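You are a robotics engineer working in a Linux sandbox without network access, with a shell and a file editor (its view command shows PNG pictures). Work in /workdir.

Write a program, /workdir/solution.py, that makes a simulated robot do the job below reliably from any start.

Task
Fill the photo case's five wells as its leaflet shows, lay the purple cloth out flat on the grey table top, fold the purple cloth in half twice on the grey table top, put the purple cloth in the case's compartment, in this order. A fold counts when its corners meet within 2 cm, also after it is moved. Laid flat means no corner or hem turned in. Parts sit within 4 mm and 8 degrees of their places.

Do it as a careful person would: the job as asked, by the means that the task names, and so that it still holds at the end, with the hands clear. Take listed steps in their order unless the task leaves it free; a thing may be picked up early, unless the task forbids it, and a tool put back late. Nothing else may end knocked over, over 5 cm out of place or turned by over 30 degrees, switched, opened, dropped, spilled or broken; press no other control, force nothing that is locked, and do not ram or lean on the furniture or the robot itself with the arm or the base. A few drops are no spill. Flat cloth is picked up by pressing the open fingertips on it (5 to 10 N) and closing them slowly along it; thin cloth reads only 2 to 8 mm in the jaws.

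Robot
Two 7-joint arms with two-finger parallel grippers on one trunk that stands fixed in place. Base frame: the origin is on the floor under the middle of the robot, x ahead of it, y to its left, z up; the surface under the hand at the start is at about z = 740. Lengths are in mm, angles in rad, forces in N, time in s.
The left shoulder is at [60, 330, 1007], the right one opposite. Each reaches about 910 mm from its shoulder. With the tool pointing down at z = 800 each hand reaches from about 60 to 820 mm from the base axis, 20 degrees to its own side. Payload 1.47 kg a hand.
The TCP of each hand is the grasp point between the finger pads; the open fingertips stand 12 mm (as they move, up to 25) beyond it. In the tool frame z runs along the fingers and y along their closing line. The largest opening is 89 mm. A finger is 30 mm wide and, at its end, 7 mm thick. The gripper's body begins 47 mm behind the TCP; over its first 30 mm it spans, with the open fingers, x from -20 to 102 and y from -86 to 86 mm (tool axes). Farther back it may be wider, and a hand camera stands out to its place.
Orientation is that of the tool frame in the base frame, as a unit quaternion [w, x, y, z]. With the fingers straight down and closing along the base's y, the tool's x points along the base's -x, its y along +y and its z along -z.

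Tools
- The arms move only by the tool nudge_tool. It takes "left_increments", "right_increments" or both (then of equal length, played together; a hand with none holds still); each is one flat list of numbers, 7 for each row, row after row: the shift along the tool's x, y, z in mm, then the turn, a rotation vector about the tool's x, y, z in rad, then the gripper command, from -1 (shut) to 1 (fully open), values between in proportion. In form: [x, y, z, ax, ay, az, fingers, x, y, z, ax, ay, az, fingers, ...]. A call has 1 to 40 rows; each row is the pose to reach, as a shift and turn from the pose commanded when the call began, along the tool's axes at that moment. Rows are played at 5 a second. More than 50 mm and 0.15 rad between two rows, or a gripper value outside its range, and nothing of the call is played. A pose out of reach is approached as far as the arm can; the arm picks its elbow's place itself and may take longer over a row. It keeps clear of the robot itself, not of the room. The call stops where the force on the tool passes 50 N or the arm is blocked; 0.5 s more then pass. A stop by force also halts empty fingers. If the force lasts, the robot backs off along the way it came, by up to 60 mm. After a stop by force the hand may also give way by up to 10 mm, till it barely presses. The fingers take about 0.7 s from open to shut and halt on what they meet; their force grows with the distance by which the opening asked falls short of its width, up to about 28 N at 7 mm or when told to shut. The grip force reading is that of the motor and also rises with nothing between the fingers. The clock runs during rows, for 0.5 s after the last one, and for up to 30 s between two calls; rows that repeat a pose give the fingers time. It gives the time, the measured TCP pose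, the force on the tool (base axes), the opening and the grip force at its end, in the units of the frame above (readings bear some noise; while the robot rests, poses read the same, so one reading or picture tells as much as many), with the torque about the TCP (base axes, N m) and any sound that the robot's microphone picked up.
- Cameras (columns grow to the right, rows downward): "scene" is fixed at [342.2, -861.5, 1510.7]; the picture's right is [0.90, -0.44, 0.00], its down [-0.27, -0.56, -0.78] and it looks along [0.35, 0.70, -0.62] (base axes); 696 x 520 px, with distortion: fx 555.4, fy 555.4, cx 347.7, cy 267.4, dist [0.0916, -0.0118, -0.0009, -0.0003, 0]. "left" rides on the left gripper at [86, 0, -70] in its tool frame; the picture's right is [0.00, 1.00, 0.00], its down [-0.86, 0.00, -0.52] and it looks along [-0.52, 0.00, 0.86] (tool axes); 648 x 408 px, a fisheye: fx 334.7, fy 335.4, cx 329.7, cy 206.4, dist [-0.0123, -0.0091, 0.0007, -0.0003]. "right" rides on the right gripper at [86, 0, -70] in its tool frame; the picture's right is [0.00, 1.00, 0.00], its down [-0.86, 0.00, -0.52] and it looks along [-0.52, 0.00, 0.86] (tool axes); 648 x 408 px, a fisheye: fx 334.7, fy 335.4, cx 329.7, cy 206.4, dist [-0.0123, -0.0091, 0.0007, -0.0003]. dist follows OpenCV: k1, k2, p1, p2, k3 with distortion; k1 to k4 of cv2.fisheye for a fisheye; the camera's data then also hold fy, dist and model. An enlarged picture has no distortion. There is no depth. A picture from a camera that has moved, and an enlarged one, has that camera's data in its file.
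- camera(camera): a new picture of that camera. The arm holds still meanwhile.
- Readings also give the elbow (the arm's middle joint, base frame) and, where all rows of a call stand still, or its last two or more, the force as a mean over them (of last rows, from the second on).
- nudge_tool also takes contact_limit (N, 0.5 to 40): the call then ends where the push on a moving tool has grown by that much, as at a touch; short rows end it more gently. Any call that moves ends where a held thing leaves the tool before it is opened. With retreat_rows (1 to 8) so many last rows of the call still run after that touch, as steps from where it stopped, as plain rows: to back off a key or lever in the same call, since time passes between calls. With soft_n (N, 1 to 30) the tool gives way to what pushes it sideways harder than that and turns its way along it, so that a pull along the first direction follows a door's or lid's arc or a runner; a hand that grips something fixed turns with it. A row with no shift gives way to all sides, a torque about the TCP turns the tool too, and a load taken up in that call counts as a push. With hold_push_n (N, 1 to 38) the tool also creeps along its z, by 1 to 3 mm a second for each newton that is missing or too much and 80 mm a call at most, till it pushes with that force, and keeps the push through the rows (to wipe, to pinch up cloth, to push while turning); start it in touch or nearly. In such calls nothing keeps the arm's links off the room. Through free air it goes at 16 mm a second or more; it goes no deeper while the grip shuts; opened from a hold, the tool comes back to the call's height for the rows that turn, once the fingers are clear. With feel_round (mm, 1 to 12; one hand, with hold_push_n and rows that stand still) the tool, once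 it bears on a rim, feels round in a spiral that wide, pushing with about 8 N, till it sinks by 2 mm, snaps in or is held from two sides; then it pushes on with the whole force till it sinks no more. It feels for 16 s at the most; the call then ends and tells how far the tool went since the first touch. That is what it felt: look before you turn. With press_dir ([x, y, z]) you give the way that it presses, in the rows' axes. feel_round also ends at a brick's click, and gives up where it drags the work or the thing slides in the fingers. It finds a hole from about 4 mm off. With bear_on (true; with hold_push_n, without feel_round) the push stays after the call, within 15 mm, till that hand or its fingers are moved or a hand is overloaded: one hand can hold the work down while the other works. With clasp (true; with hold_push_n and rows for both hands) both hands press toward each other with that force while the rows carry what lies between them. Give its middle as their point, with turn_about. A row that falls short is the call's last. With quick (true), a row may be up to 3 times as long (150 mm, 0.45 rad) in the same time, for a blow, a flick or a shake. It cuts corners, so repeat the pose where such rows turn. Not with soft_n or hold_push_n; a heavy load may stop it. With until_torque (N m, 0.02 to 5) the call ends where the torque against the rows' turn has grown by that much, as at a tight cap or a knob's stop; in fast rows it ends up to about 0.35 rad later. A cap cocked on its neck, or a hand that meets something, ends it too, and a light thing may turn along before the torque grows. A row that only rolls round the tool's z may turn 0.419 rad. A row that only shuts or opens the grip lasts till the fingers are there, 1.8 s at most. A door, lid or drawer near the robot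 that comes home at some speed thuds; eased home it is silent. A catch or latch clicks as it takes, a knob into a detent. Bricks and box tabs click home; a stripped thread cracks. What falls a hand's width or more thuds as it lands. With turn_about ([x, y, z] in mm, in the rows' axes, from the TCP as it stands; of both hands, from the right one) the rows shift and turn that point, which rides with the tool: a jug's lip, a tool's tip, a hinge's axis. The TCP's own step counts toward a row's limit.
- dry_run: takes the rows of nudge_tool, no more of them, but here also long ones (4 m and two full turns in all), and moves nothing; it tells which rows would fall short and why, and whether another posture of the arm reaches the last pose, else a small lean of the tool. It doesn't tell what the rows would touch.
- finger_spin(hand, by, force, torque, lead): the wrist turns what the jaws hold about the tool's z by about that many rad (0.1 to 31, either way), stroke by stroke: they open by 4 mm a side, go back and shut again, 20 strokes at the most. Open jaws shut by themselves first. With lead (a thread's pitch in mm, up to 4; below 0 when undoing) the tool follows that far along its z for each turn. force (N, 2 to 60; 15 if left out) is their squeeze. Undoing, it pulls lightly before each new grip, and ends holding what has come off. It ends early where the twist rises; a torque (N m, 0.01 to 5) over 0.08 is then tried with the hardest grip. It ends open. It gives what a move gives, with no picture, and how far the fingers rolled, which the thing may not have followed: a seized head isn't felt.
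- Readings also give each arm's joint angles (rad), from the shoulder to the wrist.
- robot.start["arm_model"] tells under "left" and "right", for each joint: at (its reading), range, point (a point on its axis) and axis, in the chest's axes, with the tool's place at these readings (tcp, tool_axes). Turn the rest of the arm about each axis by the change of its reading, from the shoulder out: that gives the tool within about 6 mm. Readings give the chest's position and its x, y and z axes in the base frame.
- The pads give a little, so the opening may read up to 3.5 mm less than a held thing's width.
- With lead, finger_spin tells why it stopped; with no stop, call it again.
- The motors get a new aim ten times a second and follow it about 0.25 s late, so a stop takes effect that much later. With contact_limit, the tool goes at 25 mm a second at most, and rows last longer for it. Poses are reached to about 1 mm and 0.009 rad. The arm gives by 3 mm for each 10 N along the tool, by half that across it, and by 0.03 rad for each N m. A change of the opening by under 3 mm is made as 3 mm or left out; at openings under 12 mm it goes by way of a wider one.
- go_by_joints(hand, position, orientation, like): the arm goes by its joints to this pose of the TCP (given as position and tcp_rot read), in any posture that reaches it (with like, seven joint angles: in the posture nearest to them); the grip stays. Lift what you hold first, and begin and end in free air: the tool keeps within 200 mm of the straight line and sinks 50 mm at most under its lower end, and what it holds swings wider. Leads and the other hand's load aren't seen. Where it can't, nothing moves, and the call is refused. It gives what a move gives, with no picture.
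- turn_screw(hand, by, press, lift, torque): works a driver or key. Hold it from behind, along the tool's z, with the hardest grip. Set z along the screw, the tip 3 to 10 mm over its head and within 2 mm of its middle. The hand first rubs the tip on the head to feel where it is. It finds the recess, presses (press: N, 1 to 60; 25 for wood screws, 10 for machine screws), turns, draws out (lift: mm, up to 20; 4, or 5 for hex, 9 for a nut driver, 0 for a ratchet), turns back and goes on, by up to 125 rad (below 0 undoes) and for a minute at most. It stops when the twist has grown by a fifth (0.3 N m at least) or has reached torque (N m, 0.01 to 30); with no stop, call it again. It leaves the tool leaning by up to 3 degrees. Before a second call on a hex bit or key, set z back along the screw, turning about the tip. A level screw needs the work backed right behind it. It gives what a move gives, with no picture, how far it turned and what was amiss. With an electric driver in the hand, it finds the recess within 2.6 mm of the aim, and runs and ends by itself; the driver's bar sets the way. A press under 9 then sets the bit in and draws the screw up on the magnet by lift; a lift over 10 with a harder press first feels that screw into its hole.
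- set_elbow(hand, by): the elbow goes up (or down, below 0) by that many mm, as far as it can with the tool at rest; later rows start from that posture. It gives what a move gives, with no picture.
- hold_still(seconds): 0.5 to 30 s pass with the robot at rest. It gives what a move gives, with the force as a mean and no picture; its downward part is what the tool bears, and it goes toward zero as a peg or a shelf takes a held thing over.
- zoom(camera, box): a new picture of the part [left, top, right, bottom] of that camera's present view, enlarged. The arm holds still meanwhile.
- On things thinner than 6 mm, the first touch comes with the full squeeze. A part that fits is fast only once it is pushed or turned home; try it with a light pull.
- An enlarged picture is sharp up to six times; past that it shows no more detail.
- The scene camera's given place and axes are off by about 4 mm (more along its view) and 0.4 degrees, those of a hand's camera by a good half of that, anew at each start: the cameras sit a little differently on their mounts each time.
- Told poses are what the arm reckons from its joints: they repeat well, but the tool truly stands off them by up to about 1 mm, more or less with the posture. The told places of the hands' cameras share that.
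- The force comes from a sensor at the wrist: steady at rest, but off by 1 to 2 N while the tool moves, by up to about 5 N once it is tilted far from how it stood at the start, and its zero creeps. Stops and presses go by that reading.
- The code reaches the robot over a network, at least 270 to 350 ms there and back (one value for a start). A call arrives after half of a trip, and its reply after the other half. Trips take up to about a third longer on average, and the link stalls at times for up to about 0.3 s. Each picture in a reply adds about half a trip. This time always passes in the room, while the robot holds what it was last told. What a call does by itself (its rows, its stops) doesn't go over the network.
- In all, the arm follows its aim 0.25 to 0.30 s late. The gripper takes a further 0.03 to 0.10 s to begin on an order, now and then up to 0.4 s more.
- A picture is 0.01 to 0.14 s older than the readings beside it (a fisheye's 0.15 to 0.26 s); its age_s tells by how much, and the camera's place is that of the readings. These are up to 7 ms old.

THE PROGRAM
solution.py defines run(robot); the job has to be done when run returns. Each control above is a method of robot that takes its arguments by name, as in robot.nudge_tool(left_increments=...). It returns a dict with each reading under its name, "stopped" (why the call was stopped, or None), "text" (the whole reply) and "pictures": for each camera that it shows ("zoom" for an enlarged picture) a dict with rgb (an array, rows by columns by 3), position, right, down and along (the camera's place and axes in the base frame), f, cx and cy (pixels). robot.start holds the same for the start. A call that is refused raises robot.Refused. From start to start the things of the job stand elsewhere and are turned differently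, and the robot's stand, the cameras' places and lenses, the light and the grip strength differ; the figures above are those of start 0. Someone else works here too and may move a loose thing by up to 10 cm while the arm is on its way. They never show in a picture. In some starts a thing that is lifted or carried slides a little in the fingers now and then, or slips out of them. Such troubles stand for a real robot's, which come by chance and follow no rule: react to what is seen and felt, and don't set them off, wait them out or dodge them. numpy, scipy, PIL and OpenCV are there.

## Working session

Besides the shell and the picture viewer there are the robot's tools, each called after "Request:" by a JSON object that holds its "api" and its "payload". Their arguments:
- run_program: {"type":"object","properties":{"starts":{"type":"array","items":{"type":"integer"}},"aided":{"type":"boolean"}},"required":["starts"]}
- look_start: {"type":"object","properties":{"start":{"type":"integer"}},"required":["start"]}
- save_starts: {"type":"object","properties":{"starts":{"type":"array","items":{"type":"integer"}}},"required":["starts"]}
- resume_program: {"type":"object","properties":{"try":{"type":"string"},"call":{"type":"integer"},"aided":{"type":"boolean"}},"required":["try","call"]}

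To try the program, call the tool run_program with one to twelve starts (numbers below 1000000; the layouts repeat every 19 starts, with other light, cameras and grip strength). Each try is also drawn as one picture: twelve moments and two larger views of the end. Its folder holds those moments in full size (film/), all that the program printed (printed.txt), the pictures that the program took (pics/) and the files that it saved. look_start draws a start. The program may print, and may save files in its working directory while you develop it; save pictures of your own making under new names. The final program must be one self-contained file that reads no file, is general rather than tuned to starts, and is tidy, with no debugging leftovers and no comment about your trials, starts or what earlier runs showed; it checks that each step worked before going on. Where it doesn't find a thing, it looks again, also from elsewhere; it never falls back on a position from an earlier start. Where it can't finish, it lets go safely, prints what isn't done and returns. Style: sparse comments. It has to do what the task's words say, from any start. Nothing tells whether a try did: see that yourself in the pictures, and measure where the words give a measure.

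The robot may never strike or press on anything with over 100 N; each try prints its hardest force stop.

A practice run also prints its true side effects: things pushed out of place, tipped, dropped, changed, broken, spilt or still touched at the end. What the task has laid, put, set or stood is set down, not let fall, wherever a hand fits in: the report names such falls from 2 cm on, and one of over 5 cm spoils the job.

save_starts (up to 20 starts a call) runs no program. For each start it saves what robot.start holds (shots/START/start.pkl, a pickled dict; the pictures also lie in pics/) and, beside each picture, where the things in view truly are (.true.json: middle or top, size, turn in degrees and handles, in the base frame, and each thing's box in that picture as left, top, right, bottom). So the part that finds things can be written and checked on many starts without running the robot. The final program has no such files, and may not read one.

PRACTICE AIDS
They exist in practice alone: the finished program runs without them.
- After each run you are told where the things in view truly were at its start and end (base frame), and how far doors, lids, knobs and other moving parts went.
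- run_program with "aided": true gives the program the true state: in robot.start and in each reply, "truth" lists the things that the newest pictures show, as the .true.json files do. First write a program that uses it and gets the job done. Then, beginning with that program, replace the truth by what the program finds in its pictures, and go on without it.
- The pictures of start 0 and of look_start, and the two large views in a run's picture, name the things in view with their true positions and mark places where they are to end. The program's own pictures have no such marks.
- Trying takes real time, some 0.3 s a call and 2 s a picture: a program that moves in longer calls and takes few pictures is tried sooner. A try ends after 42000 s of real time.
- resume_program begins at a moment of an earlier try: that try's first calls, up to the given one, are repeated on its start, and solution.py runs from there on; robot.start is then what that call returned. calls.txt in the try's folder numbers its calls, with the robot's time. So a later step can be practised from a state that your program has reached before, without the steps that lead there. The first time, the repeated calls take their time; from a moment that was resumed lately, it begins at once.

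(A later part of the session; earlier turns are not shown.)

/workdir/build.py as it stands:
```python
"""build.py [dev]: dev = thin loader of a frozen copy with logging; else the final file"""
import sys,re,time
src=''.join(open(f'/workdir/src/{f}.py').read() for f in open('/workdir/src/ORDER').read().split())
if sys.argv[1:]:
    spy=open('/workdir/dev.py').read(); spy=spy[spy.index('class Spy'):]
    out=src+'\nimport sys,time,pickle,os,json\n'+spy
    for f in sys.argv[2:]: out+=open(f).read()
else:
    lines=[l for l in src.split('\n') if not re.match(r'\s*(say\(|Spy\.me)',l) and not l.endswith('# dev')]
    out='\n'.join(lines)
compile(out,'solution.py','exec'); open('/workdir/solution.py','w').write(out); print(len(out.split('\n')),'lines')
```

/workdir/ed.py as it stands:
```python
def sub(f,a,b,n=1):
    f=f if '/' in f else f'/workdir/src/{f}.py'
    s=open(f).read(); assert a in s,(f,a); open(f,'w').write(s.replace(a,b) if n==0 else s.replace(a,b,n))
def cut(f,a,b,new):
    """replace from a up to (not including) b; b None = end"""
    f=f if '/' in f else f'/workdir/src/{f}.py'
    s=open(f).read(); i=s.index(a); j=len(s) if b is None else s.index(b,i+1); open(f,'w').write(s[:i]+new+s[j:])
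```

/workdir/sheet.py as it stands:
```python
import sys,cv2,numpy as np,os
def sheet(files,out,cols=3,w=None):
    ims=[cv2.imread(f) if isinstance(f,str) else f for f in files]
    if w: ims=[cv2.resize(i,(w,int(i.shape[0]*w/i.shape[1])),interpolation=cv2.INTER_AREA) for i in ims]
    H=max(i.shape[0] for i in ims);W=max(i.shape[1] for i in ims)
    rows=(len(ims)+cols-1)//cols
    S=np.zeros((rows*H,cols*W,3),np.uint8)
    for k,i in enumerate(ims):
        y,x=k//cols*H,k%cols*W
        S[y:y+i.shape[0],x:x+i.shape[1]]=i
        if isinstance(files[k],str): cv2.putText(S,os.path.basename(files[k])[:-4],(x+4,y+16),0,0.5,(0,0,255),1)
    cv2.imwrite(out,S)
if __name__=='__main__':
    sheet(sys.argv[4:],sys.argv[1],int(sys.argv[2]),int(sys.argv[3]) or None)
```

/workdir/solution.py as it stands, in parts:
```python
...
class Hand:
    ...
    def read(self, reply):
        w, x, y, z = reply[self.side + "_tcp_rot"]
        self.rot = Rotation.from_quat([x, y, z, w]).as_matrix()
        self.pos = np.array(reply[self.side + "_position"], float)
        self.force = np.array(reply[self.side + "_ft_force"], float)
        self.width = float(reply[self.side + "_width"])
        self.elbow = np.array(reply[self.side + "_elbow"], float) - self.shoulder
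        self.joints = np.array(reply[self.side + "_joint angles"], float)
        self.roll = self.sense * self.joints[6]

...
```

View /workdir/v/a.png

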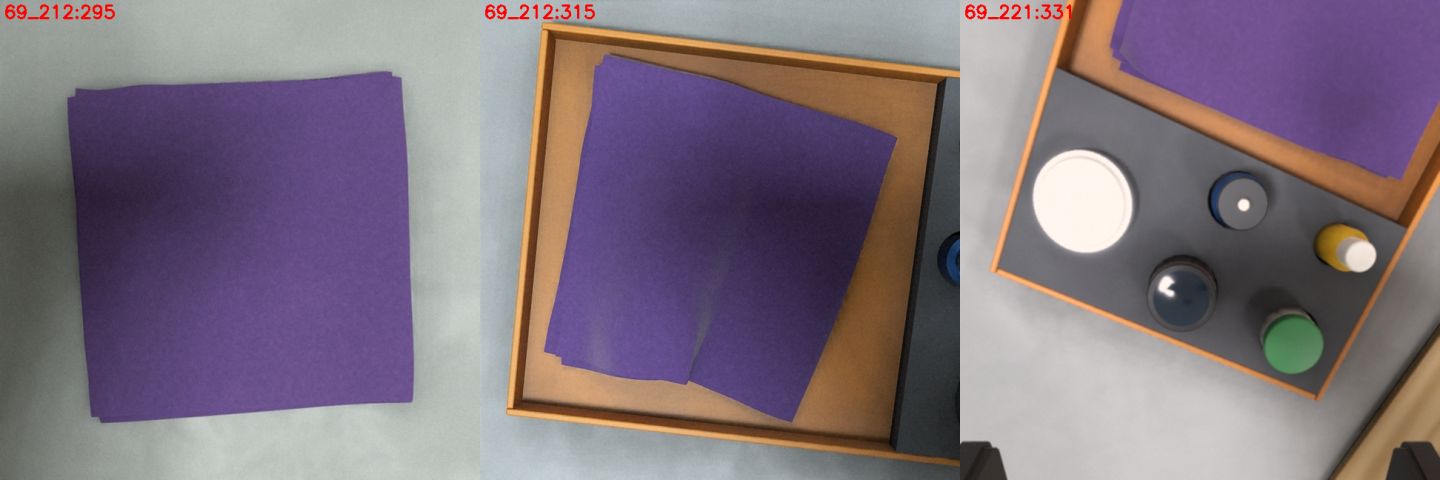

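```bash
cd /workdir && python3 build.py && grep -n -E 'say\(|Spy|truth|# dev|open\(|pickle' solution.py; python3 -m pyflakes solution.py 2>&1 | head; python3 - <<'EOF'
import ast,re
src=open('/workdir/solution.py').read(); t=ast.parse(src)
names=[n.name for n in ast.walk(t) if isinstance(n,(ast.FunctionDef,ast.ClassDef))]+[x.id for n in t.body if isinstance(n,ast.Assign) for tt in n.targets for x in ast.walk(tt) if isinstance(x,ast.Name)]
print('unused',[n for n in names if len(re.findall(r'\b'+n+r'\b',src))<2])
for f in ast.walk(t):
    if isinstance(f,ast.FunctionDef):
        st={x.id for x in ast.walk(f) if isinstance(x,ast.Name) and isinstance(x.ctx,ast.Store)}|{a.arg for a in f.args.args}; ld={x.id for x in ast.walk(f) if isinstance(x,ast.Name) and isinstance(x.ctx,ast.Load)}
        if st-ld-{'_','self'}: print(f.name,st-ld-{'_','self'})
attrs={x.attr for x in ast.walk(t) if isinstance(x,ast.Attribute) and isinstance(x.ctx,ast.Store)}-{x.attr for x in ast.walk(t) if isinstance(x,ast.Attribute) and isinstance(x.ctx,ast.Load)}
print('attrs',attrs, 'maxlen',max(map(len,src.split('\n'))))
EOF
cp solution.py v/final_070.py
```

```text
2348 lines
python3.13: No module named pyflakes
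unused []
outline {'view'}
attrs {'force'} maxlen 156
```

```bash
cd /workdir && python3 - <<'EOF'
from ed import *
sub('motion','''        self.force = np.array(reply[self.side + "_ft_force"], float)
''','''        self.force = np.array(reply[self.side + "_ft_force"], float)  # dev
''')
EOF
python3 build.py && cp solution.py v/final_070.py && cp -r src v/src_070
```

```text
2347 lines
```

Request:
{"api": "run_program", "payload": {"starts": [224,225,226,227,228,229,230,231,232,233,234,235]}}

```text
start 224: the program ran to its end; ended at 836 s after 324 calls; force stops 0; side effects: none; picture: runs/070_start224/film.png
truly, at the start (base frame, mm): orange photo case middle [464.0, -128.0, 753.0], turned 73.0 degrees; puck light middle [508.0, -393.0, 765.0], turned 83.0 degrees; macro lens middle [275.0, -355.0, 768.0], turned -94.0 degrees; ball head middle [339.0, -359.0, 777.0], turned -94.0 degrees; putty pot middle [435.0, -331.0, 767.0], turned 94.0 degrees; lens spray middle [400.0, -385.0, 780.0], turned -83.0 degrees; purple cloth middle [334.0, 171.0, 757.0], its own corners [[360.0, 288.0, 741.0], [392.0, 157.0, 740.0], [214.0, 107.0, 767.0], [235.0, 119.0, 741.0]], 27% lying open; grey table top top [599.0, -10.0, 740.0], turned 90.0 degrees; case's compartment top [411.0, -112.0, 745.0], turned 73.0 degrees; narrow plywood board middle [406.0, -364.0, 744.0], turned -94.0 degrees
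truly, at the end (base frame, mm): orange photo case middle [465.0, -126.0, 753.0], turned 73.0 degrees; puck light middle [548.0, -223.0, 768.0], turned 97.0 degrees; macro lens middle [593.0, -165.0, 771.0], turned -64.0 degrees; ball head middle [541.0, -140.0, 780.0], turned -110.0 degrees; putty pot middle [616.0, -98.0, 770.0], turned 125.0 degrees; lens spray middle [559.0, -82.0, 783.0], turned -51.0 degrees; purple cloth middle [418.0, -109.0, 747.0], its own corners [[521.0, -57.0, 750.0], [518.0, -61.0, 751.0], [525.0, -60.0, 746.0], [519.0, -57.0, 747.0]], 26% lying open; grey table top top [599.0, -10.0, 740.0], turned 90.0 degrees; case's compartment top [412.0, -109.0, 745.0], turned 73.0 degrees; narrow plywood board middle [406.0, -364.0, 744.0], turned -94.0 degrees; cross coupler middle [545.0, -535.0, 753.0], turned -45.0 degrees; teal gear motor middle [545.0, -636.0, 758.0], turned -90.0 degrees; nylon spacer middle [640.0, -530.0, 758.0], turned -90.0 degrees; nylon spacer middle [640.0, -560.0, 758.0], turned -90.0 degrees; brass thumb nut middle [640.0, -590.0, 754.0], turned -90.0 degrees; pin rack middle [640.0, -575.0, 747.0], turned -90.0 degrees
Done: the wells are filled and the cloth lies folded in the compartment.

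start 225: the program ran to its end; ended at 865 s after 371 calls; force stops 0; side effects: none; picture: runs/070_start225/film.png
truly, at the start (base frame, mm): orange photo case middle [555.0, -127.0, 753.0], turned -6.0 degrees; puck light middle [572.0, -394.0, 765.0], turned -95.0 degrees; macro lens middle [323.0, -372.0, 768.0], turned -95.0 degrees; ball head middle [379.0, -342.0, 777.0], turned -60.0 degrees; putty pot middle [498.0, -388.0, 767.0], turned -95.0 degrees; lens spray middle [432.0, -392.0, 780.0], turned -73.0 degrees; purple cloth middle [402.0, 188.0, 758.0], its own corners [[430.0, 295.0, 741.0], [469.0, 169.0, 742.0], [283.0, 90.0, 741.0], [383.0, 119.0, 768.0]], 21% lying open; grey table top top [649.0, -10.0, 740.0], turned 90.0 degrees; case's compartment top [561.0, -72.0, 745.0], turned -6.0 degrees; teal gear motor middle [595.0, -636.0, 758.0], turned -90.0 degrees; narrow plywood board middle [454.0, -384.0, 744.0], turned -95.0 degrees; cross coupler middle [595.0, -535.0, 753.0], turned -45.0 degrees; square turntable plinth middle [640.0, -780.0, 768.0], turned -90.0 degrees; brass thumb nut middle [690.0, -620.0, 754.0], turned -90.0 degrees; brass thumb nut middle [690.0, -590.0, 754.0], turned -90.0 degrees; nylon spacer middle [690.0, -560.0, 758.0], turned -90.0 degrees
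truly, at the end (base frame, mm): orange photo case middle [555.0, -128.0, 753.0], turned -6.0 degrees; puck light middle [475.0, -227.0, 768.0], turned -69.0 degrees; macro lens middle [541.0, -261.0, 771.0], turned -95.0 degrees; ball head middle [555.0, -203.0, 780.0], turned -15.0 degrees; putty pot middle [610.0, -270.0, 770.0], turned -65.0 degrees; lens spray middle [617.0, -211.0, 783.0], turned -58.0 degrees; purple cloth middle [569.0, -81.0, 747.0], its own corners [[663.0, -17.0, 752.0], [660.0, -19.0, 753.0], [664.0, -19.0, 746.0], [662.0, -15.0, 752.0]], 27% lying open; grey table top top [649.0, -10.0, 740.0], turned 90.0 degrees; case's compartment top [561.0, -72.0, 745.0], turned -6.0 degrees; narrow plywood board middle [454.0, -384.0, 744.0], turned -95.0 degrees; cross coupler middle [595.0, -535.0, 753.0], turned -45.0 degrees; teal gear motor middle [595.0, -636.0, 758.0], turned -90.0 degrees; nylon spacer middle [690.0, -530.0, 758.0], turned -90.0 degrees; nylon spacer middle [690.0, -560.0, 758.0], turned -90.0 degrees
Done: the wells are filled and the cloth lies folded in the compartment.

start 226: the program ran to its end; ended at 963 s after 393 calls; force stops 0; side effects: none; picture: runs/070_start226/film.png
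truly, at the start (base frame, mm): orange photo case middle [557.0, -100.0, 753.0], turned -78.0 degrees; puck light middle [578.0, -294.0, 765.0], turned 83.0 degrees; macro lens middle [323.0, -325.0, 768.0], turned -90.0 degrees; ball head middle [387.0, -325.0, 777.0], turned -90.0 degrees; putty pot middle [442.0, -264.0, 756.0], turned -174.0 degrees; lens spray middle [472.0, -341.0, 780.0], turned -49.0 degrees; purple cloth middle [453.0, 97.0, 759.0], its own corners [[447.0, 213.0, 741.0], [514.0, 94.0, 742.0], [367.0, -1.0, 741.0], [404.0, 4.0, 796.0]], 22% lying open; grey table top top [648.0, 40.0, 740.0], turned 90.0 degrees; case's compartment top [612.0, -88.0, 745.0], turned -78.0 degrees; narrow plywood board middle [455.0, -325.0, 744.0], turned -90.0 degrees
truly, at the end (base frame, mm): orange photo case middle [557.0, -100.0, 753.0], turned -78.0 degrees; puck light middle [436.0, -57.0, 768.0], turned 128.0 degrees; macro lens middle [427.0, -127.0, 771.0], turned -90.0 degrees; ball head middle [486.0, -124.0, 780.0], turned -61.0 degrees; putty pot middle [441.0, -197.0, 770.0], turned -30.0 degrees; lens spray middle [499.0, -185.0, 783.0], turned -36.0 degrees; purple cloth middle [611.0, -87.0, 747.0], its own corners [[670.0, 11.0, 746.0], [668.0, 10.0, 746.0], [672.0, 13.0, 748.0], [674.0, 3.0, 759.0]], 27% lying open; grey table top top [648.0, 40.0, 740.0], turned 90.0 degrees; case's compartment top [612.0, -88.0, 745.0], turned -78.0 degrees; narrow plywood board middle [455.0, -325.0, 744.0], turned -90.0 degrees; cross coupler middle [595.0, -485.0, 753.0], turned -45.0 degrees; teal gear motor middle [595.0, -586.0, 758.0], turned -90.0 degrees; nylon spacer middle [690.0, -480.0, 758.0], turned -90.0 degrees; nylon spacer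 middle [690.0, -510.0, 758.0], turned -90.0 degrees; brass thumb nut middle [690.0, -540.0, 754.0], turned -90.0 degrees; pin rack middle [690.0, -525.0, 747.0], turned -90.0 degrees
Done: the wells are filled and the cloth lies folded in the compartment.

start 227: the program ran to its end; ended at 831 s after 335 calls; force stops 0; side effects: none; picture: runs/070_start227/film.png
truly, at the start (base frame, mm): orange photo case middle [560.0, -205.0, 753.0], turned -80.0 degrees; puck light middle [673.0, -425.0, 765.0], turned -90.0 degrees; macro lens middle [423.0, -425.0, 768.0], turned -90.0 degrees; ball head middle [503.0, -445.0, 777.0], turned -176.0 degrees; putty pot middle [599.0, -436.0, 767.0], turned -134.0 degrees; lens spray middle [525.0, -399.0, 780.0], turned -179.0 degrees; purple cloth middle [487.0, 62.0, 758.0], its own corners [[499.0, 198.0, 741.0], [534.0, 68.0, 741.0], [380.0, 5.0, 761.0], [390.0, 9.0, 741.0]], 23% lying open; grey table top top [749.0, -60.0, 740.0], turned 90.0 degrees; case's compartment top [616.0, -196.0, 745.0], turned -80.0 degrees; narrow plywood board middle [555.0, -425.0, 744.0], turned -90.0 degrees
truly, at the end (base frame, mm): orange photo case middle [560.0, -205.0, 753.0], turned -80.0 degrees; puck light middle [442.0, -157.0, 768.0], turned -60.0 degrees; macro lens middle [429.0, -228.0, 771.0], turned -61.0 degrees; ball head middle [488.0, -226.0, 780.0], turned -176.0 degrees; putty pot middle [440.0, -297.0, 770.0], turned -119.0 degrees; lens spray middle [499.0, -288.0, 783.0], turned -164.0 degrees; purple cloth middle [600.0, -196.0, 747.0], its own corners [[499.0, -138.0, 747.0], [505.0, -137.0, 746.0], [499.0, -149.0, 752.0], [518.0, -153.0, 748.0]], 27% lying open; grey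 table top top [749.0, -60.0, 740.0], turned 90.0 degrees; case's compartment top [616.0, -196.0, 745.0], turned -80.0 degrees; narrow plywood board middle [555.0, -425.0, 744.0], turned -90.0 degrees
Done: the wells are filled and the cloth lies folded in the compartment.

start 228: the program ran to its end; ended at 1186 s after 474 calls; force stops 0; side effects: none; picture: runs/070_start228/film.png
truly, at the start (base frame, mm): orange photo case middle [561.0, -133.0, 753.0], turned -84.0 degrees; puck light middle [625.0, -392.0, 765.0], turned -102.0 degrees; macro lens middle [380.0, -341.0, 768.0], turned -102.0 degrees; ball head middle [435.0, -373.0, 777.0], turned 132.0 degrees; putty pot middle [562.0, -387.0, 767.0], turned -48.0 degrees; lens spray middle [497.0, -365.0, 780.0], turned -102.0 degrees; purple cloth middle [423.0, 136.0, 759.0], its own corners [[456.0, 253.0, 741.0], [487.0, 131.0, 741.0], [344.0, 104.0, 741.0], [334.0, 107.0, 741.0]], 25% lying open; grey table top top [699.0, -10.0, 740.0], turned 90.0 degrees; case's compartment top [617.0, -127.0, 745.0], turned -84.0 degrees; narrow plywood board middle [510.0, -368.0, 744.0], turned -102.0 degrees
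truly, at the end (base frame, mm): orange photo case middle [562.0, -134.0, 753.0], turned -84.0 degrees; puck light middle [447.0, -77.0, 768.0], turned -42.0 degrees; macro lens middle [428.0, -147.0, 771.0], turned -102.0 degrees; ball head middle [488.0, -150.0, 780.0], turned -115.0 degrees; putty pot middle [435.0, -216.0, 770.0], turned -19.0 degrees; lens spray middle [492.0, -211.0, 783.0], turned -87.0 degrees; purple cloth middle [616.0, -124.0, 747.0], its own corners [[685.0, -35.0, 748.0], [684.0, -44.0, 749.0], [687.0, -33.0, 746.0], [686.0, -33.0, 747.0]], 26% lying open; grey table top top [699.0, -10.0, 740.0], turned 90.0 degrees; case's compartment top [617.0, -128.0, 745.0], turned -84.0 degrees; narrow plywood board middle [510.0, -368.0, 744.0], turned -102.0 degrees; cross coupler middle [645.0, -535.0, 753.0], turned -45.0 degrees; teal gear motor middle [645.0, -636.0, 758.0], turned -90.0 degrees
Done: the wells are filled and the cloth lies folded in the compartment.

start 229: the program ran to its end; ended at 754 s after 315 calls; force stops 0; side effects: none; picture: runs/070_start229/film.png
truly, at the start (base frame, mm): orange photo case middle [572.0, -289.0, 753.0], turned -99.0 degrees; puck light middle [625.0, -537.0, 765.0], turned -96.0 degrees; macro lens middle [376.0, -512.0, 768.0], turned -96.0 degrees; ball head middle [439.0, -518.0, 777.0], turned -96.0 degrees; putty pot middle [551.0, -530.0, 767.0], turned -96.0 degrees; lens spray middle [494.0, -524.0, 780.0], turned -96.0 degrees; purple cloth middle [436.0, -91.0, 761.0], its own corners [[423.0, 28.0, 741.0], [506.0, -63.0, 741.0], [377.0, -218.0, 740.0], [378.0, -183.0, 752.0]], 22% lying open; grey table top top [699.0, -160.0, 740.0], turned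 90.0 degrees; case's compartment top [627.0, -297.0, 745.0], turned -99.0 degrees; narrow plywood board middle [507.0, -525.0, 744.0], turned -96.0 degrees; cross coupler middle [645.0, -685.0, 753.0], turned -45.0 degrees; nylon spacer middle [740.0, -680.0, 758.0], turned -90.0 degrees
truly, at the end (base frame, mm): orange photo case middle [572.0, -289.0, 753.0], turned -99.0 degrees; puck light middle [474.0, -205.0, 768.0], turned -66.0 degrees; macro lens middle [440.0, -269.0, 771.0], turned -51.0 degrees; ball head middle [496.0, -286.0, 780.0], turned -96.0 degrees; putty pot middle [428.0, -339.0, 770.0], turned -50.0 degrees; lens spray middle [486.0, -347.0, 783.0], turned -34.0 degrees; purple cloth middle [630.0, -296.0, 747.0], its own corners [[724.0, -233.0, 746.0], [722.0, -228.0, 746.0], [723.0, -227.0, 747.0], [720.0, -233.0, 748.0]], 26% lying open; grey table top top [699.0, -160.0, 740.0], turned 90.0 degrees; case's compartment top [627.0, -297.0, 745.0], turned -99.0 degrees; narrow plywood board middle [507.0, -525.0, 744.0], turned -96.0 degrees
Done: the wells are filled and the cloth lies folded in the compartment.

start 230: the program ran to its end; ended at 1113 s after 447 calls; force stops 0; side effects: none; picture: runs/070_start230/film.png
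truly, at the start (base frame, mm): orange photo case middle [480.0, -259.0, 753.0], turned -80.0 degrees; puck light middle [572.0, -470.0, 765.0], turned -87.0 degrees; macro lens middle [322.0, -484.0, 768.0], turned -87.0 degrees; ball head middle [386.0, -481.0, 777.0], turned -87.0 degrees; putty pot middle [463.0, -485.0, 767.0], turned -143.0 degrees; lens spray middle [414.0, -410.0, 762.0], turned -175.0 degrees; purple cloth middle [369.0, -30.0, 757.0], its own corners [[383.0, 95.0, 741.0], [422.0, -28.0, 741.0], [264.0, -122.0, 757.0], [232.0, -77.0, 723.0]], 29% lying open; grey table top top [649.0, -110.0, 740.0], turned 90.0 degrees; case's compartment top [535.0, -250.0, 745.0], turned -80.0 degrees; narrow plywood board middle [454.0, -477.0, 744.0], turned -87.0 degrees
truly, at the end (base frame, mm): orange photo case middle [483.0, -261.0, 753.0], turned -81.0 degrees; puck light middle [367.0, -209.0, 768.0], turned -43.0 degrees; macro lens middle [352.0, -280.0, 771.0], turned -73.0 degrees; ball head middle [410.0, -281.0, 780.0], turned -55.0 degrees; putty pot middle [360.0, -351.0, 770.0], turned -126.0 degrees; lens spray middle [419.0, -341.0, 783.0], turned -149.0 degrees; purple cloth middle [530.0, -253.0, 750.0], its own corners [[493.0, -168.0, 746.0], [504.0, -180.0, 746.0], [428.0, -196.0, 746.0], [435.0, -185.0, 748.0]], 26% lying open; grey table top top [649.0, -110.0, 740.0], turned 90.0 degrees; case's compartment top [538.0, -252.0, 745.0], turned -81.0 degrees; narrow plywood board middle [455.0, -481.0, 744.0], turned -85.0 degrees; cross coupler middle [595.0, -635.0, 753.0], turned -45.0 degrees
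Done: the wells are filled and the cloth lies folded in the compartment.

start 231: the program ran to its end; ended at 1118 s after 438 calls; force stops 0; side effects: none; picture: runs/070_start231/film.png
truly, at the start (base frame, mm): orange photo case middle [478.0, -64.0, 753.0], turned -26.0 degrees; puck light middle [455.0, -406.0, 765.0], turned -51.0 degrees; macro lens middle [288.0, -347.0, 768.0], turned 82.0 degrees; ball head middle [282.0, -410.0, 777.0], turned 7.0 degrees; putty pot middle [458.0, -302.0, 756.0], turned 6.0 degrees; lens spray middle [357.0, -366.0, 780.0], turned -177.0 degrees; purple cloth middle [359.0, 141.0, 759.0], its own corners [[376.0, 259.0, 741.0], [438.0, 158.0, 741.0], [296.0, 77.0, 762.0], [389.0, 100.0, 791.0]], 22% lying open; grey table top top [599.0, -10.0, 740.0], turned 90.0 degrees; case's compartment top [503.0, -13.0, 745.0], turned -26.0 degrees; narrow plywood board middle [405.0, -375.0, 744.0], turned -90.0 degrees; photo kit leaflet middle [831.0, -189.0, 873.0], turned -84.0 degrees
truly, at the end (base frame, mm): orange photo case middle [478.0, -107.0, 753.0], turned -7.0 degrees; puck light middle [398.0, -206.0, 768.0], turned 13.0 degrees; macro lens middle [460.0, -240.0, 771.0], turned 146.0 degrees; ball head middle [475.0, -184.0, 780.0], turned 41.0 degrees; putty pot middle [531.0, -250.0, 770.0], turned 115.0 degrees; lens spray middle [537.0, -192.0, 783.0], turned -144.0 degrees; purple cloth middle [489.0, -43.0, 748.0], its own corners [[441.0, 60.0, 746.0], [432.0, 56.0, 751.0], [424.0, 56.0, 752.0], [429.0, 47.0, 752.0]], 27% lying open; grey table top top [599.0, -10.0, 740.0], turned 90.0 degrees; case's compartment top [485.0, -51.0, 745.0], turned -7.0 degrees; narrow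 plywood board middle [405.0, -375.0, 744.0], turned -90.0 degrees; cross coupler middle [545.0, -535.0, 753.0], turned -45.0 degrees; teal gear motor middle [545.0, -636.0, 758.0], turned -90.0 degrees; nylon spacer middle [640.0, -530.0, 758.0], turned -90.0 degrees; nylon spacer middle [640.0, -560.0, 758.0], turned -90.0 degrees; brass thumb nut middle [640.0, -590.0, 754.0], turned -90.0 degrees; pin rack middle [640.0, -575.0, 747.0], turned -90.0 degrees
truly, parts that move: door lever turns from 0 (shut) to 40 (open) degrees: -0 at the start, -0 to -0 on the way, -0 at the end
Done: the wells are filled and the cloth lies folded in the compartment.

start 232: the program ran to its end; ended at 1023 s after 407 calls; force stops 0; side effects: none; picture: runs/070_start232/film.png
truly, at the start (base frame, mm): orange photo case middle [520.0, -154.0, 753.0], turned -93.0 degrees; puck light middle [528.0, -390.0, 765.0], turned -93.0 degrees; macro lens middle [278.0, -377.0, 768.0], turned -93.0 degrees; ball head middle [342.0, -380.0, 777.0], turned -93.0 degrees; putty pot middle [454.0, -386.0, 767.0], turned -93.0 degrees; lens spray middle [378.0, -309.0, 751.0], turned 177.0 degrees; purple cloth middle [398.0, 168.0, 758.0], its own corners [[426.0, 287.0, 741.0], [479.0, 178.0, 741.0], [343.0, 120.0, 761.0], [383.0, 94.0, 757.0]], 23% lying open; grey table top top [599.0, -10.0, 740.0], turned 90.0 degrees; case's compartment top [576.0, -157.0, 745.0], turned -93.0 degrees; narrow plywood board middle [410.0, -384.0, 744.0], turned -93.0 degrees
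truly, at the end (base frame, mm): orange photo case middle [520.0, -154.0, 753.0], turned -93.0 degrees; puck light middle [415.0, -80.0, 768.0], turned -48.0 degrees; macro lens middle [386.0, -147.0, 771.0], turned -49.0 degrees; ball head middle [444.0, -158.0, 780.0], turned -63.0 degrees; putty pot middle [381.0, -217.0, 770.0], turned -64.0 degrees; lens spray middle [441.0, -220.0, 783.0], turned -70.0 degrees; purple cloth middle [574.0, -154.0, 747.0], its own corners [[660.0, -74.0, 746.0], [654.0, -74.0, 748.0], [655.0, -80.0, 753.0], [654.0, -74.0, 746.0]], 26% lying open; grey table top top [599.0, -10.0, 740.0], turned 90.0 degrees; case's compartment top [576.0, -157.0, 745.0], turned -93.0 degrees; narrow plywood board middle [410.0, -384.0, 744.0], turned -93.0 degrees; cross coupler middle [545.0, -535.0, 753.0], turned -45.0 degrees; teal gear motor middle [545.0, -636.0, 758.0], turned -90.0 degrees; nylon spacer middle [640.0, -530.0, 758.0], turned -90.0 degrees; nylon spacer middle [640.0, -560.0, 758.0], turned -90.0 degrees; brass thumb nut middle [640.0, -590.0, 754.0], turned -90.0 degrees; pin rack middle [640.0, -575.0, 747.0], turned -90.0 degrees
Done: the wells are filled and the cloth lies folded in the compartment.

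start 233: the program ran to its end; ended at 911 s after 365 calls; force stops 0; side effects: none; picture: runs/070_start233/film.png
truly, at the start (base frame, mm): orange photo case middle [382.0, -109.0, 753.0], turned 10.0 degrees; puck light middle [524.0, -384.0, 765.0], turned -105.0 degrees; macro lens middle [278.0, -398.0, 768.0], turned -89.0 degrees; ball head middle [353.0, -347.0, 777.0], turned 7.0 degrees; putty pot middle [453.0, -371.0, 767.0], turned -89.0 degrees; lens spray middle [396.0, -373.0, 780.0], turned -89.0 degrees; purple cloth middle [376.0, 158.0, 761.0], its own corners [[392.0, 261.0, 741.0], [427.0, 128.0, 741.0], [279.0, 91.0, 769.0], [278.0, 98.0, 741.0]], 24% lying open; grey table top top [599.0, -10.0, 740.0], turned 90.0 degrees; case's compartment top [372.0, -54.0, 745.0], turned 10.0 degrees; teal gear motor middle [545.0, -636.0, 758.0], turned -90.0 degrees; cross coupler middle [545.0, -535.0, 753.0], turned -45.0 degrees; narrow plywood board middle [409.0, -372.0, 744.0], turned -89.0 degrees; square turntable plinth middle [590.0, -780.0, 768.0], turned -90.0 degrees; brass thumb nut middle [640.0, -620.0, 754.0], turned -90.0 degrees; brass thumb nut middle [640.0, -590.0, 754.0], turned -90.0 degrees; nylon spacer middle [640.0, -560.0, 758.0], turned -90.0 degrees
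truly, at the end (base frame, mm): orange photo case middle [382.0, -108.0, 753.0], turned 10.0 degrees; puck light middle [336.0, -227.0, 768.0], turned -75.0 degrees; macro lens middle [407.0, -240.0, 771.0], turned -34.0 degrees; ball head middle [405.0, -181.0, 780.0], turned 102.0 degrees; putty pot middle [476.0, -229.0, 770.0], turned -60.0 degrees; lens spray middle [465.0, -170.0, 783.0], turned -30.0 degrees; purple cloth middle [372.0, -59.0, 747.0], its own corners [[438.0, 32.0, 750.0], [431.0, 36.0, 746.0], [435.0, 38.0, 747.0], [436.0, 39.0, 751.0]], 27% lying open; grey table top top [599.0, -10.0, 740.0], turned 90.0 degrees; case's compartment top [372.0, -53.0, 745.0], turned 10.0 degrees; narrow plywood board middle [409.0, -372.0, 744.0], turned -89.0 degrees; cross coupler middle [545.0, -535.0, 753.0], turned -45.0 degrees; teal gear motor middle [545.0, -636.0, 758.0], turned -90.0 degrees; nylon spacer middle [640.0, -530.0, 758.0], turned -90.0 degrees; nylon spacer middle [640.0, -560.0, 758.0], turned -90.0 degrees; brass thumb nut middle [640.0, -590.0, 754.0], turned -90.0 degrees; pin rack middle [640.0, -575.0, 747.0], turned -90.0 degrees
truly, parts that move: door lever turns from 0 (shut) to 40 (open) degrees: -0 at the start, -0 to -0 on the way, -0 at the end
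Done: the wells are filled and the cloth lies folded in the compartment.

start 234: the program ran to its end; ended at 788 s after 320 calls; force stops 0; side effects: none; picture: runs/070_start234/film.png
truly, at the start (base frame, mm): orange photo case middle [514.0, -195.0, 753.0], turned -104.0 degrees; puck light middle [578.0, -427.0, 765.0], turned -96.0 degrees; macro lens middle [331.0, -426.0, 768.0], turned -14.0 degrees; ball head middle [394.0, -436.0, 777.0], turned -147.0 degrees; putty pot middle [505.0, -419.0, 767.0], turned -96.0 degrees; lens spray middle [450.0, -428.0, 780.0], turned 75.0 degrees; purple cloth middle [400.0, 36.0, 761.0], its own corners [[368.0, 158.0, 741.0], [453.0, 47.0, 741.0], [312.0, -51.0, 745.0], [341.0, -30.0, 741.0]], 25% lying open; grey table top top [649.0, -60.0, 740.0], turned 90.0 degrees; case's compartment top [569.0, -209.0, 745.0], turned -104.0 degrees; narrow plywood board middle [461.0, -414.0, 744.0], turned -96.0 degrees
truly, at the end (base frame, mm): orange photo case middle [515.0, -196.0, 753.0], turned -104.0 degrees; puck light middle [426.0, -105.0, 768.0], turned -36.0 degrees; macro lens middle [385.0, -164.0, 771.0], turned 15.0 degrees; ball head middle [440.0, -185.0, 780.0], turned -132.0 degrees; putty pot middle [368.0, -231.0, 770.0], turned -68.0 degrees; lens spray middle [424.0, -247.0, 783.0], turned 105.0 degrees; purple cloth middle [569.0, -205.0, 747.0], its own corners [[668.0, -146.0, 750.0], [661.0, -142.0, 746.0], [663.0, -142.0, 746.0], [667.0, -143.0, 750.0]], 27% lying open; grey table top top [649.0, -60.0, 740.0], turned 90.0 degrees; case's compartment top [569.0, -209.0, 745.0], turned -104.0 degrees; narrow plywood board middle [461.0, -414.0, 744.0],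 turned -96.0 degrees; cross coupler middle [595.0, -585.0, 753.0], turned -45.0 degrees; teal gear motor middle [595.0, -686.0, 758.0], turned -90.0 degrees; nylon spacer middle [690.0, -580.0, 758.0], turned -90.0 degrees
Done: the wells are filled and the cloth lies folded in the compartment.

start 235: the program ran to its end; ended at 773 s after 309 calls; force stops 0; side effects: none; picture: runs/070_start235/film.png
truly, at the start (base frame, mm): orange photo case middle [445.0, -109.0, 753.0], turned -45.0 degrees; puck light middle [519.0, -400.0, 765.0], turned 2.0 degrees; macro lens middle [275.0, -394.0, 768.0], turned 136.0 degrees; ball head middle [337.0, -375.0, 777.0], turned -90.0 degrees; putty pot middle [438.0, -408.0, 767.0], turned 1.0 degrees; lens spray middle [410.0, -364.0, 780.0], turned -70.0 degrees; purple cloth middle [377.0, 144.0, 759.0], its own corners [[387.0, 256.0, 741.0], [435.0, 139.0, 741.0], [269.0, 68.0, 741.0], [364.0, 52.0, 782.0]], 23% lying open; grey table top top [599.0, -10.0, 740.0], turned 90.0 degrees; case's compartment top [485.0, -70.0, 745.0], turned -45.0 degrees; narrow plywood board middle [405.0, -375.0, 744.0], turned -90.0 degrees
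truly, at the end (base frame, mm): orange photo case middle [445.0, -109.0, 753.0], turned -45.0 degrees; puck light middle [320.0, -137.0, 768.0], turned 47.0 degrees; macro lens middle [350.0, -203.0, 771.0], turned -179.0 degrees; ball head middle [398.0, -168.0, 780.0], turned -15.0 degrees; putty pot middle [399.0, -253.0, 770.0], turned 15.0 degrees; lens spray middle [441.0, -212.0, 783.0], turned -56.0 degrees; purple cloth middle [486.0, -60.0, 747.0], its own corners [[496.0, 54.0, 748.0], [497.0, 47.0, 749.0], [497.0, 54.0, 746.0], [496.0, 54.0, 747.0]], 27% lying open; grey table top top [599.0, -10.0, 740.0], turned 90.0 degrees; case's compartment top [485.0, -70.0, 745.0], turned -45.0 degrees; narrow plywood board middle [405.0, -375.0, 744.0], turned -90.0 degrees; cross coupler middle [545.0, -535.0, 753.0], turned -45.0 degrees; teal gear motor middle [545.0, -636.0, 758.0], turned -90.0 degrees; nylon spacer middle [640.0, -530.0, 758.0], turned -90.0 degrees; nylon spacer middle [640.0, -560.0, 758.0], turned -90.0 degrees; brass thumb nut middle [640.0, -590.0, 754.0], turned -90.0 degrees; pin rack middle [640.0, -575.0, 747.0], turned -90.0 degrees
truly, parts that move: brown pizza box lid flap turns from 90 (shut) to 0 (open) degrees: 0 at the start, 0 to 0 on the way, 0 at the end
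Done: the wells are filled and the cloth lies folded in the compartment.
```

```bash
cd /workdir && ls runs/070_start230 && ls runs/070_start230/pics | grep png | tail -32 | tr '\n' ' '; echo; ls runs/070_start227/pics | grep png | tail -26 | tr '\n' ' '; echo; tail -75 runs/070_start230/calls.txt | cut -c1-110; cat show.py
```

```text
calls.txt
film
film.png
pics
printed.txt
solution.py
405_right.png 407_left.png 408_zoom.png 412_right.png 415_right.png 418_right.png 421_left.png 430_left.png 433_left.png 434_zoom.png 437_right.png 440_right.png 443_right.png 445_left.png 454_left.png 456_left.png 457_zoom.png 461_right.png 464_right.png 467_right.png 469_right.png 478_right.png 480_right.png 481_zoom.png 485_right.png 488_zoom.png 490_zoom.png 492_right.png 494_zoom.png 496_zoom.png 498_zoom.png 500_zoom.png 
302_left.png 303_zoom.png 306_left.png 312_left.png 313_right.png 315_left.png 316_zoom.png 320_right.png 332_right.png 333_left.png 335_left.png 336_zoom.png 339_right.png 341_right.png 351_right.png 353_left.png 354_zoom.png 357_right.png 360_right.png 363_right.png 373_right.png 375_right.png 376_zoom.png 379_right.png 382_zoom.png 384_zoom.png 
371 955.5 s nudge_tool
372 957.0 s nudge_tool
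373 963.9 s nudge_tool
374 967.3 s nudge_tool
375 968.6 s nudge_tool
376 970.3 s nudge_tool
377 970.7 s camera
378 973.7 s nudge_tool
379 974.1 s camera
380 974.7 s zoom
381 977.8 s nudge_tool
382 980.0 s nudge_tool
383 980.4 s camera
384 983.4 s nudge_tool
385 985.6 s nudge_tool
386 986.0 s camera
387 989.0 s nudge_tool
388 991.1 s nudge_tool
389 991.5 s camera
390 998.3 s nudge_tool
391 998.6 s camera
392 1002.8 s nudge_tool
393 1004.3 s nudge_tool
394 1006.0 s nudge_tool
395 1007.7 s nudge_tool
396 1014.7 s nudge_tool
397 1018.0 s nudge_tool
398 1019.4 s nudge_tool
399 1021.1 s nudge_tool
400 1021.5 s camera
401 1024.3 s nudge_tool
402 1024.7 s camera
403 1025.4 s zoom
404 1028.4 s nudge_tool
405 1030.7 s nudge_tool
406 1031.2 s camera
407 1034.0 s nudge_tool
408 1036.2 s nudge_tool
409 1036.6 s camera
410 1039.5 s nudge_tool
411 1041.7 s nudge_tool
412 1042.1 s camera
413 1047.9 s nudge_tool
414 1048.3 s camera
415 1052.4 s nudge_tool
416 1053.9 s nudge_tool
417 1055.7 s nudge_tool
418 1057.4 s nudge_tool
419 1062.1 s nudge_tool
420 1065.5 s nudge_tool
421 1066.9 s nudge_tool
422 1068.6 s nudge_tool
423 1069.0 s camera
424 1071.8 s nudge_tool
425 1072.2 s camera
426 1072.7 s zoom
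427 1075.7 s nudge_tool
428 1079.4 s nudge_tool
429 1079.8 s camera
430 1082.9 s nudge_tool
431 1084.8 s nudge_tool
432 1085.2 s zoom
433 1088.0 s nudge_tool
434 1088.4 s zoom
435 1091.0 s nudge_tool
436 1091.4 s camera
437 1094.9 s nudge_tool
438 1095.2 s zoom
439 1098.5 s nudge_tool
440 1098.8 s zoom
441 1103.4 s nudge_tool
442 1103.8 s zoom
443 1107.0 s nudge_tool
444 1107.4 s zoom
445 1113.3 s nudge_tool
"""show.py cols width RUN_start:n ..."""
import sys,pickle,cv2,numpy as np
from sheet import sheet
ims=[]
for a in sys.argv[3:]:
    r,n=a.split(':'); r,s=r.split('_'); q=pickle.load(open(f'runs/{int(r):03d}_start{s}/pk/{int(n):03d}.pkl','rb'))
    im=cv2.imdecode(q['rgb'],1)[:,:,::-1].copy(); cv2.putText(im,a,(5,24),0,.8,(0,0,255),2); ims.append(im)
sheet(ims,'v/a.png',int(sys.argv[1]),int(sys.argv[2]))
```

```bash
cd /workdir && cat src/clothsee.py; sed -n '1,/^class Planner/p' src/clothplan.py; sed -n '/            lead_in = sheet.lead_in/,$p' src/clothplan.py
```

```text
# ---------------------------------------------------------------- seeing the cloth

CLOTH_SIDE = 340.0


def fit_line(points):
    middle = points.mean(0)
    return middle, np.linalg.svd(points - middle, full_matrices=False)[2][0]


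def crossing(first, second):
    steps = np.linalg.lstsq(np.array([first[1], -second[1]]).T, second[0] - first[0], rcond=None)[0]
    return first[0] + steps[0] * first[1]


class Tip:
    """A bend in the cloth's outline, outward or as a notch; `flaw` is near 0 for a crisp corner."""

    def __init__(self, outline, index, notch):
        self.index, self.notch = index, notch
        around = np.take(outline, np.arange(index - 35, index + 36), axis=0, mode="wrap")
        lines = fit_line(around[:26]), fit_line(around[-26:])
        self.sides = [line[1] * np.sign(line[1] @ (line[0] - outline[index])) for line in lines]
        self.angle = angle_between(*self.sides)
        self.xy = around[27 + np.argmin(around[27:44] @ sum(self.sides))]
        self.inside = around[35] + 22 * unit(around.mean(0) - around[35])
        self.blunt = min(norm(crossing(*lines) - self.xy), 40.0)
        self.corner = crossing(*lines) if self.blunt < 12 else self.xy
        self.flaw = min(max(self.blunt - 4, 0) / 10 + max(abs(self.angle - 90) - 6, 0) / 15 + 4 * notch, 4)


class Silhouette:
    """The cloth as seen from above, on the plane at height z; its outline runs counter-clockwise in 2 mm steps."""

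    def __init__(self, view, middle, z):
        grid = lattice(middle - 340, middle + 340, 1)
        self.view, self.low, self.z = view, grid[0, 0], z
        purple = np.uint8(likeness(view.tone(at(grid, z)), "sheen") > 0.7)
        self.mask = np.uint8(ndimage.binary_fill_holes(largest_blob(cv2.morphologyEx(purple, cv2.MORPH_CLOSE, disc(3)))))
        self.share = self.mask.sum() / CLOTH_SIDE ** 2
        if self.share < 0.03:
            return
        self.centre = grid[self.mask > 0].mean(0)
        self.depths = cv2.distanceTransform(self.mask, cv2.DIST_L2, 5) - cv2.distanceTransform(1 - self.mask, cv2.DIST_L2, 5)
        contour = max(cv2.findContours(self.mask, cv2.RETR_EXTERNAL, cv2.CHAIN_APPROX_NONE)[0], key=len)
        contour = ndimage.gaussian_filter1d(contour[:, 0] + self.low, 1.0, axis=0, mode="wrap")
        length = np.r_[0, np.cumsum(np.linalg.norm(np.diff(contour, axis=0), axis=1))]
        self.outline = np.stack([np.interp(np.arange(length[-1], 0, -2.0), length, column) for column in contour.T], -1)
        bend = self.bends(20)
        self.tips = [Tip(self.outline, i, sign < 0) for sign in (1, -1)
                     for i in np.flatnonzero((sign * bend == ndimage.maximum_filter1d(sign * bend, 41, mode="wrap")) & (sign * bend > 35))]

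    def bends(self, steps):
        """The degrees by which the outline turns left at each of its points, between chords of that many steps."""
        back, ahead = self.outline - np.roll(self.outline, steps, 0), np.roll(self.outline, -steps, 0) - self.outline
        return np.degrees(np.arctan2(dot(left_of(back.T).T, ahead), dot(back, ahead)))

    def between(self, first, second):
        return np.arange(first.index, first.index + (second.index - first.index) % len(self.outline)) % len(self.outline)

    def roughness(self, xy):
        """How much the shading varies on the cloth round that point: near 0 on a smooth sheet, 1 or more on a bunch."""
        grid = lattice(xy - 28, xy + 28, 1)
        slope = ndimage.gaussian_gradient_magnitude(np.nan_to_num(self.view.tone(at(grid, self.z))[..., 2]), 1.2)
        inside = self.depth(grid) > 5
        return 4 * ramp(slope[inside], 0.008, 0.048).sum() / (inside.sum() + 1)

    def depth(self, points):
        """How far inside the outline the points lie."""
        column, row = np.moveaxis(np.clip(np.round(np.asarray(points)[..., :2] - self.low).astype(int), 0, 679), -1, 0)
        return self.depths[row, column]

    def bulge(self, first, second):
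        """How far the outline strays from the straight line on its way from one tip to the other."""
        arc = self.outline[self.between(first, second)]
        return np.abs((first.corner - arc) @ left_of(unit(second.corner - first.corner))).max()

    @cached_property
    def edges(self):
        """Start and end of the four straight sides that fit the outline, counter-clockwise."""
        corners = cv2.boxPoints(cv2.minAreaRect(np.float32(self.outline))).astype(float)
        for _ in range(2):
            marks = np.linspace(corners, np.roll(corners, -1, 0), 31, axis=1)[:, 3:-3]
            lines = [fit_line(side) for side in self.outline[np.linalg.norm(marks[:, :, None] - self.outline, axis=3).argmin(2)]]
            corners = np.array([crossing(lines[k - 1], lines[k]) for k in range(4)])
        return np.stack([corners, np.roll(corners, -1, 0)], 1)

    def overhangs(self):
        """The ways from the corners of the fitted sides to the outline's own tips."""
        corners = self.edges[:, :1]
        ways = self.outline - corners
        weights = np.exp(dot(ways, unit(corners - self.centre)) / 1.5)[..., None]
        return (weights * ways).sum(1) / weights.sum(1)

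    def curls(self, other):
        """Each corner with the height of its tip, from the parallax against a picture from elsewhere."""
        corners = self.edges[:, 0]
        same = np.linalg.norm(corners[:, None] - other.edges[:, 0], axis=2).argmin(1)
        parallax = np.subtract(*[(corners - view.origin[:2]) / (view.origin[2] - self.z) for view in (other.view, self.view)])
        return list(zip(corners, dot(other.overhangs()[same] - self.overhangs(), parallax) / np.maximum(dot(parallax, parallax), 0.1)))

    def is_oblong(self, short, long, waves, blunt):
        """Whether the sides' lengths lie in these ranges, with the outline and the corners that near to them."""
        lengths = np.sort([length_of(edge) for edge in self.edges])
        depths = self.depth(np.linspace(self.edges[:, 0], self.edges[:, 1], 31))
        say("  oblong", lengths, np.abs(depths[4:-4]).max(), depths.max(), depths.min())
        return (short[0] < lengths[0] and lengths[1] < short[1] and long[0] < lengths[2] and lengths[3] < long[1]
                and max(depths.max(), -depths[4:-4].min()) < waves and depths.min() > -blunt)

    def inside(self, edge, inset, share=0.5):
        """The point that far in from an edge, at that share of its length."""
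        along, foot = unit(edge[1] - edge[0]), edge[0] + share * (edge[1] - edge[0])
        return foot + (inset - self.depth(foot + np.outer(range(-25, 26, 5), along)).mean()) * left_of(along)

    def edge_facing(self, ahead):
        return min(self.edges, key=lambda edge: abs(wrap(facing(edge) - ahead)))

    def matches(self, view, xy):
        """Whether the picture still shows this outline round that point."""
        grid = lattice(xy[:2] - 130, xy[:2] + 130, 3)
        tones, depth = np.array([view.tone(at(grid, self.z + rise)) for rise in (0, 12)]), self.depth(grid)
        telling = np.isfinite(tones[..., 0]).all(0) & (np.abs(depth) > 8) & (np.abs(depth) < 22)
        wrong = ((likeness(tones, "sheen") > 0.7) != (depth > 0)).all(0) & telling
        say("  match", wrong.sum(), telling.sum())
        return wrong.sum() <= 0.1 * telling.sum()


def clings(view, hand):
    """Whether cloth hides a good part of a finger pad."""
    pads = [hand.pos + skin([block + [[2], [-2]]], 4) @ hand.rot.T for block in finger_blocks(hand.width)[::4]]
    return any((likeness(view.tone(pad), "purple") > 0.7).mean() > 0.3 for pad in pads)


def length_of(edge):
    return norm(edge[1] - edge[0])


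def facing(edge):
    return bearing(edge[1] - edge[0]) - 90


# ---------------------------------------------------------------- planning the cloth's ways

LEANS = np.array([(0, 90), *product((10, 20, 32, 45, 58), range(0, 360, 30))])
LEAN_AXES = np.array([turn(at(heading(way), 0), angle) @ tool_axes(0) for angle, way in LEANS])
BOTH_TIPS_LEVEL = (LEANS[:, 1] % 180 == 90) & (LEANS[:, 0] < 40)
HOVER = 70.0


def excess(value, scale):
    return (np.maximum(value, 0) / scale) ** 2


def pitch_of(rot, yaw):
    """The hand's lean within the plane of what it pinches; a change of it wrings the cloth."""
    return np.degrees(np.arcsin(rot[..., :2, 2] @ heading(yaw)))


class Grasp:
    """One pinch, or two side by side, by which the cloth is drawn along the heading `ahead`."""

    def __init__(self, ahead, opening, hands, spots, flips, slant=0):
        self.ahead, self.opening, self.hands, self.flips = ahead, opening, hands, flips
        self.start = [(tip, closing + flip, slant * np.sign(flip)) for (tip, closing), flip in zip(spots, flips)]
        tips = np.array([tip[:2] for tip, _ in spots])
        self.middle, self.span = tips.mean(0), norm(tips[0] - tips[-1])
        self.sides = tuple(np.sign((tips - self.middle) @ heading(ahead + 90)))
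        self.staggers, self.pitch_play = [], 20.0

    def frame(self, middle, ahead, height, span=0, slant=0):
        """Each hand's fingertip point, yaw and roll; with a slant the wrist leads and the fingertips trail."""
        return [(at(middle + side * span / 2 * heading(ahead + 90), TABLE_Z + height), ahead + flip, slant * np.sign(flip))
                for side, flip in zip(self.sides, self.flips)]


class Sheet:
    """Cloth that hangs by `hang` from pinches `span` apart and is laid by drawing it over the table, or up over a free edge of `table`."""

    def __init__(self, span, hang, run_up, end_height, slant=0, table=None, tug=0):
        self.span, self.hang, self.end_height, self.slant, self.table = span, hang, end_height, slant, table
        self.tug, self.run, self.top, self.width = tug, hang + run_up + tug, hang + 18, max(span + 42, 170)

    def scraped(self, goal):
        return self.table is not None and goal in (0, 270)

    def lead_in(self, ends, goal):
        """How far behind those ends the cloth is let down."""
        if self.scraped(goal):
            return (ends - self.table.centre) @ heading(goal) + self.table.half @ np.abs(heading(goal)) + 32
        return np.full(ends.shape[:-1], self.run)

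    def carry(self, grasp, middle, ahead, end, goal, span):
        swing, last = wrap(goal - ahead), end - (self.lead_in(end, goal) - 100 * self.scraped(goal)) * heading(goal)
        steps = np.linspace(0, 1, int(abs(swing) / 25) + 2)[1:]
        return [grasp.frame(middle + s * (last - middle), ahead + s * swing, self.top, span) for s in steps]

    def lay(self, grasp, end, goal):
        """The table's edge, or else a shallow glide, sweeps the lower hem backward instead of tucking it under."""
        if self.scraped(goal):
            first = [(self.lead_in(end, goal), height, 4, 0) for height in (self.top, self.hang - 110)]
        else:
            first = [(self.run - 8, self.hang + 8, 4, 0), (self.hang - 15 + self.tug, self.hang - 18, 4, 0.3)]
        return [grasp.frame(end - back * heading(goal), goal, height, self.span - slack, share * self.slant)
                for back, height, slack, share in (*first, (36 + 0.3 * self.tug, 36, 1, 1), (0, self.end_height, 0, 1))]


class Planner:
            lead_in = sheet.lead_in(ends, goal)
            starts, near = ends - lead_in[:, None] * ahead, 170 if sheet.scraped(goal) else 255
            costs += excess(lead_in - 32 - sheet.run, 100) if sheet.scraped(goal) else excess(room.table.gap(starts) + 20, 70)
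            for hand, side in zip(grasp.hands, grasp.sides):
                for middles, low, high, scale in ((ends, 255, 680, 70), (starts, near, 700 - 0.3 * sheet.top, 140)):
                    distance = np.linalg.norm(middles + side * sheet.span / 2 * across - hand.shoulder[:2], axis=1)
                    costs += excess(distance - high, scale) + excess(low - distance, 40)
            for _ in range(2 if len(ends) else 0):
                best = costs.argmin()
                found.append((costs[best], ends[best], goal))
                costs[np.linalg.norm(ends - ends[best], axis=1) < 45] = np.inf
        return [site for site in found if site[0] < 40]

    def best_way(self, grasps, sheet, lure, frames, holding=False, fit=None, outlook=None):
        """Of the grasps (cost, grasp) and all sites, the cheapest that the arms can do: (grasp, end, heading, route)."""
        sites, ranked = {}, []
        for cost, grasp in grasps:
            first = (0,) if holding else self.steer(grasp, [grasp.start])
            if first:
                key = frozenset(zip(grasp.hands, grasp.sides))
                if key not in sites:
                    sites[key] = self.sites(sheet, grasp, lure)
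                for price, end, goal in sites[key]:
                    price += excess(abs(wrap(goal - grasp.ahead)), 90) + (outlook(grasp, goal) if outlook else 0)
                    ranked.append((cost + first[0] + price, grasp, end, goal))
        best, solved = (np.inf, None), 0
        for cost, grasp, end, goal in sorted(ranked, key=lambda way: way[0])[:200]:
            if cost > best[0] or solved > 14:
                break
            steered = (fit is None or fit(*end, goal)) and self.steer(grasp, frames(grasp, end, goal), holding)
            if steered:
                best, solved = min(best, (cost + steered[0], (grasp, end, goal, steered[1])), key=lambda way: way[0]), solved + 1
        if best[1]:  # dev
            say("  way", best[0], [(h.side[0], t.round().tolist()[:2], round(y)) for h, (t, y, _) in zip(best[1][0].hands, best[1][0].start)], round(best[1][0].ahead), "->", best[1][1], best[1][2], [[round(pitch_of(p[1], bearing(p[1][:, 1]) - 90)) for p in r] for r in best[1][3].values()])
        return best[1]
```

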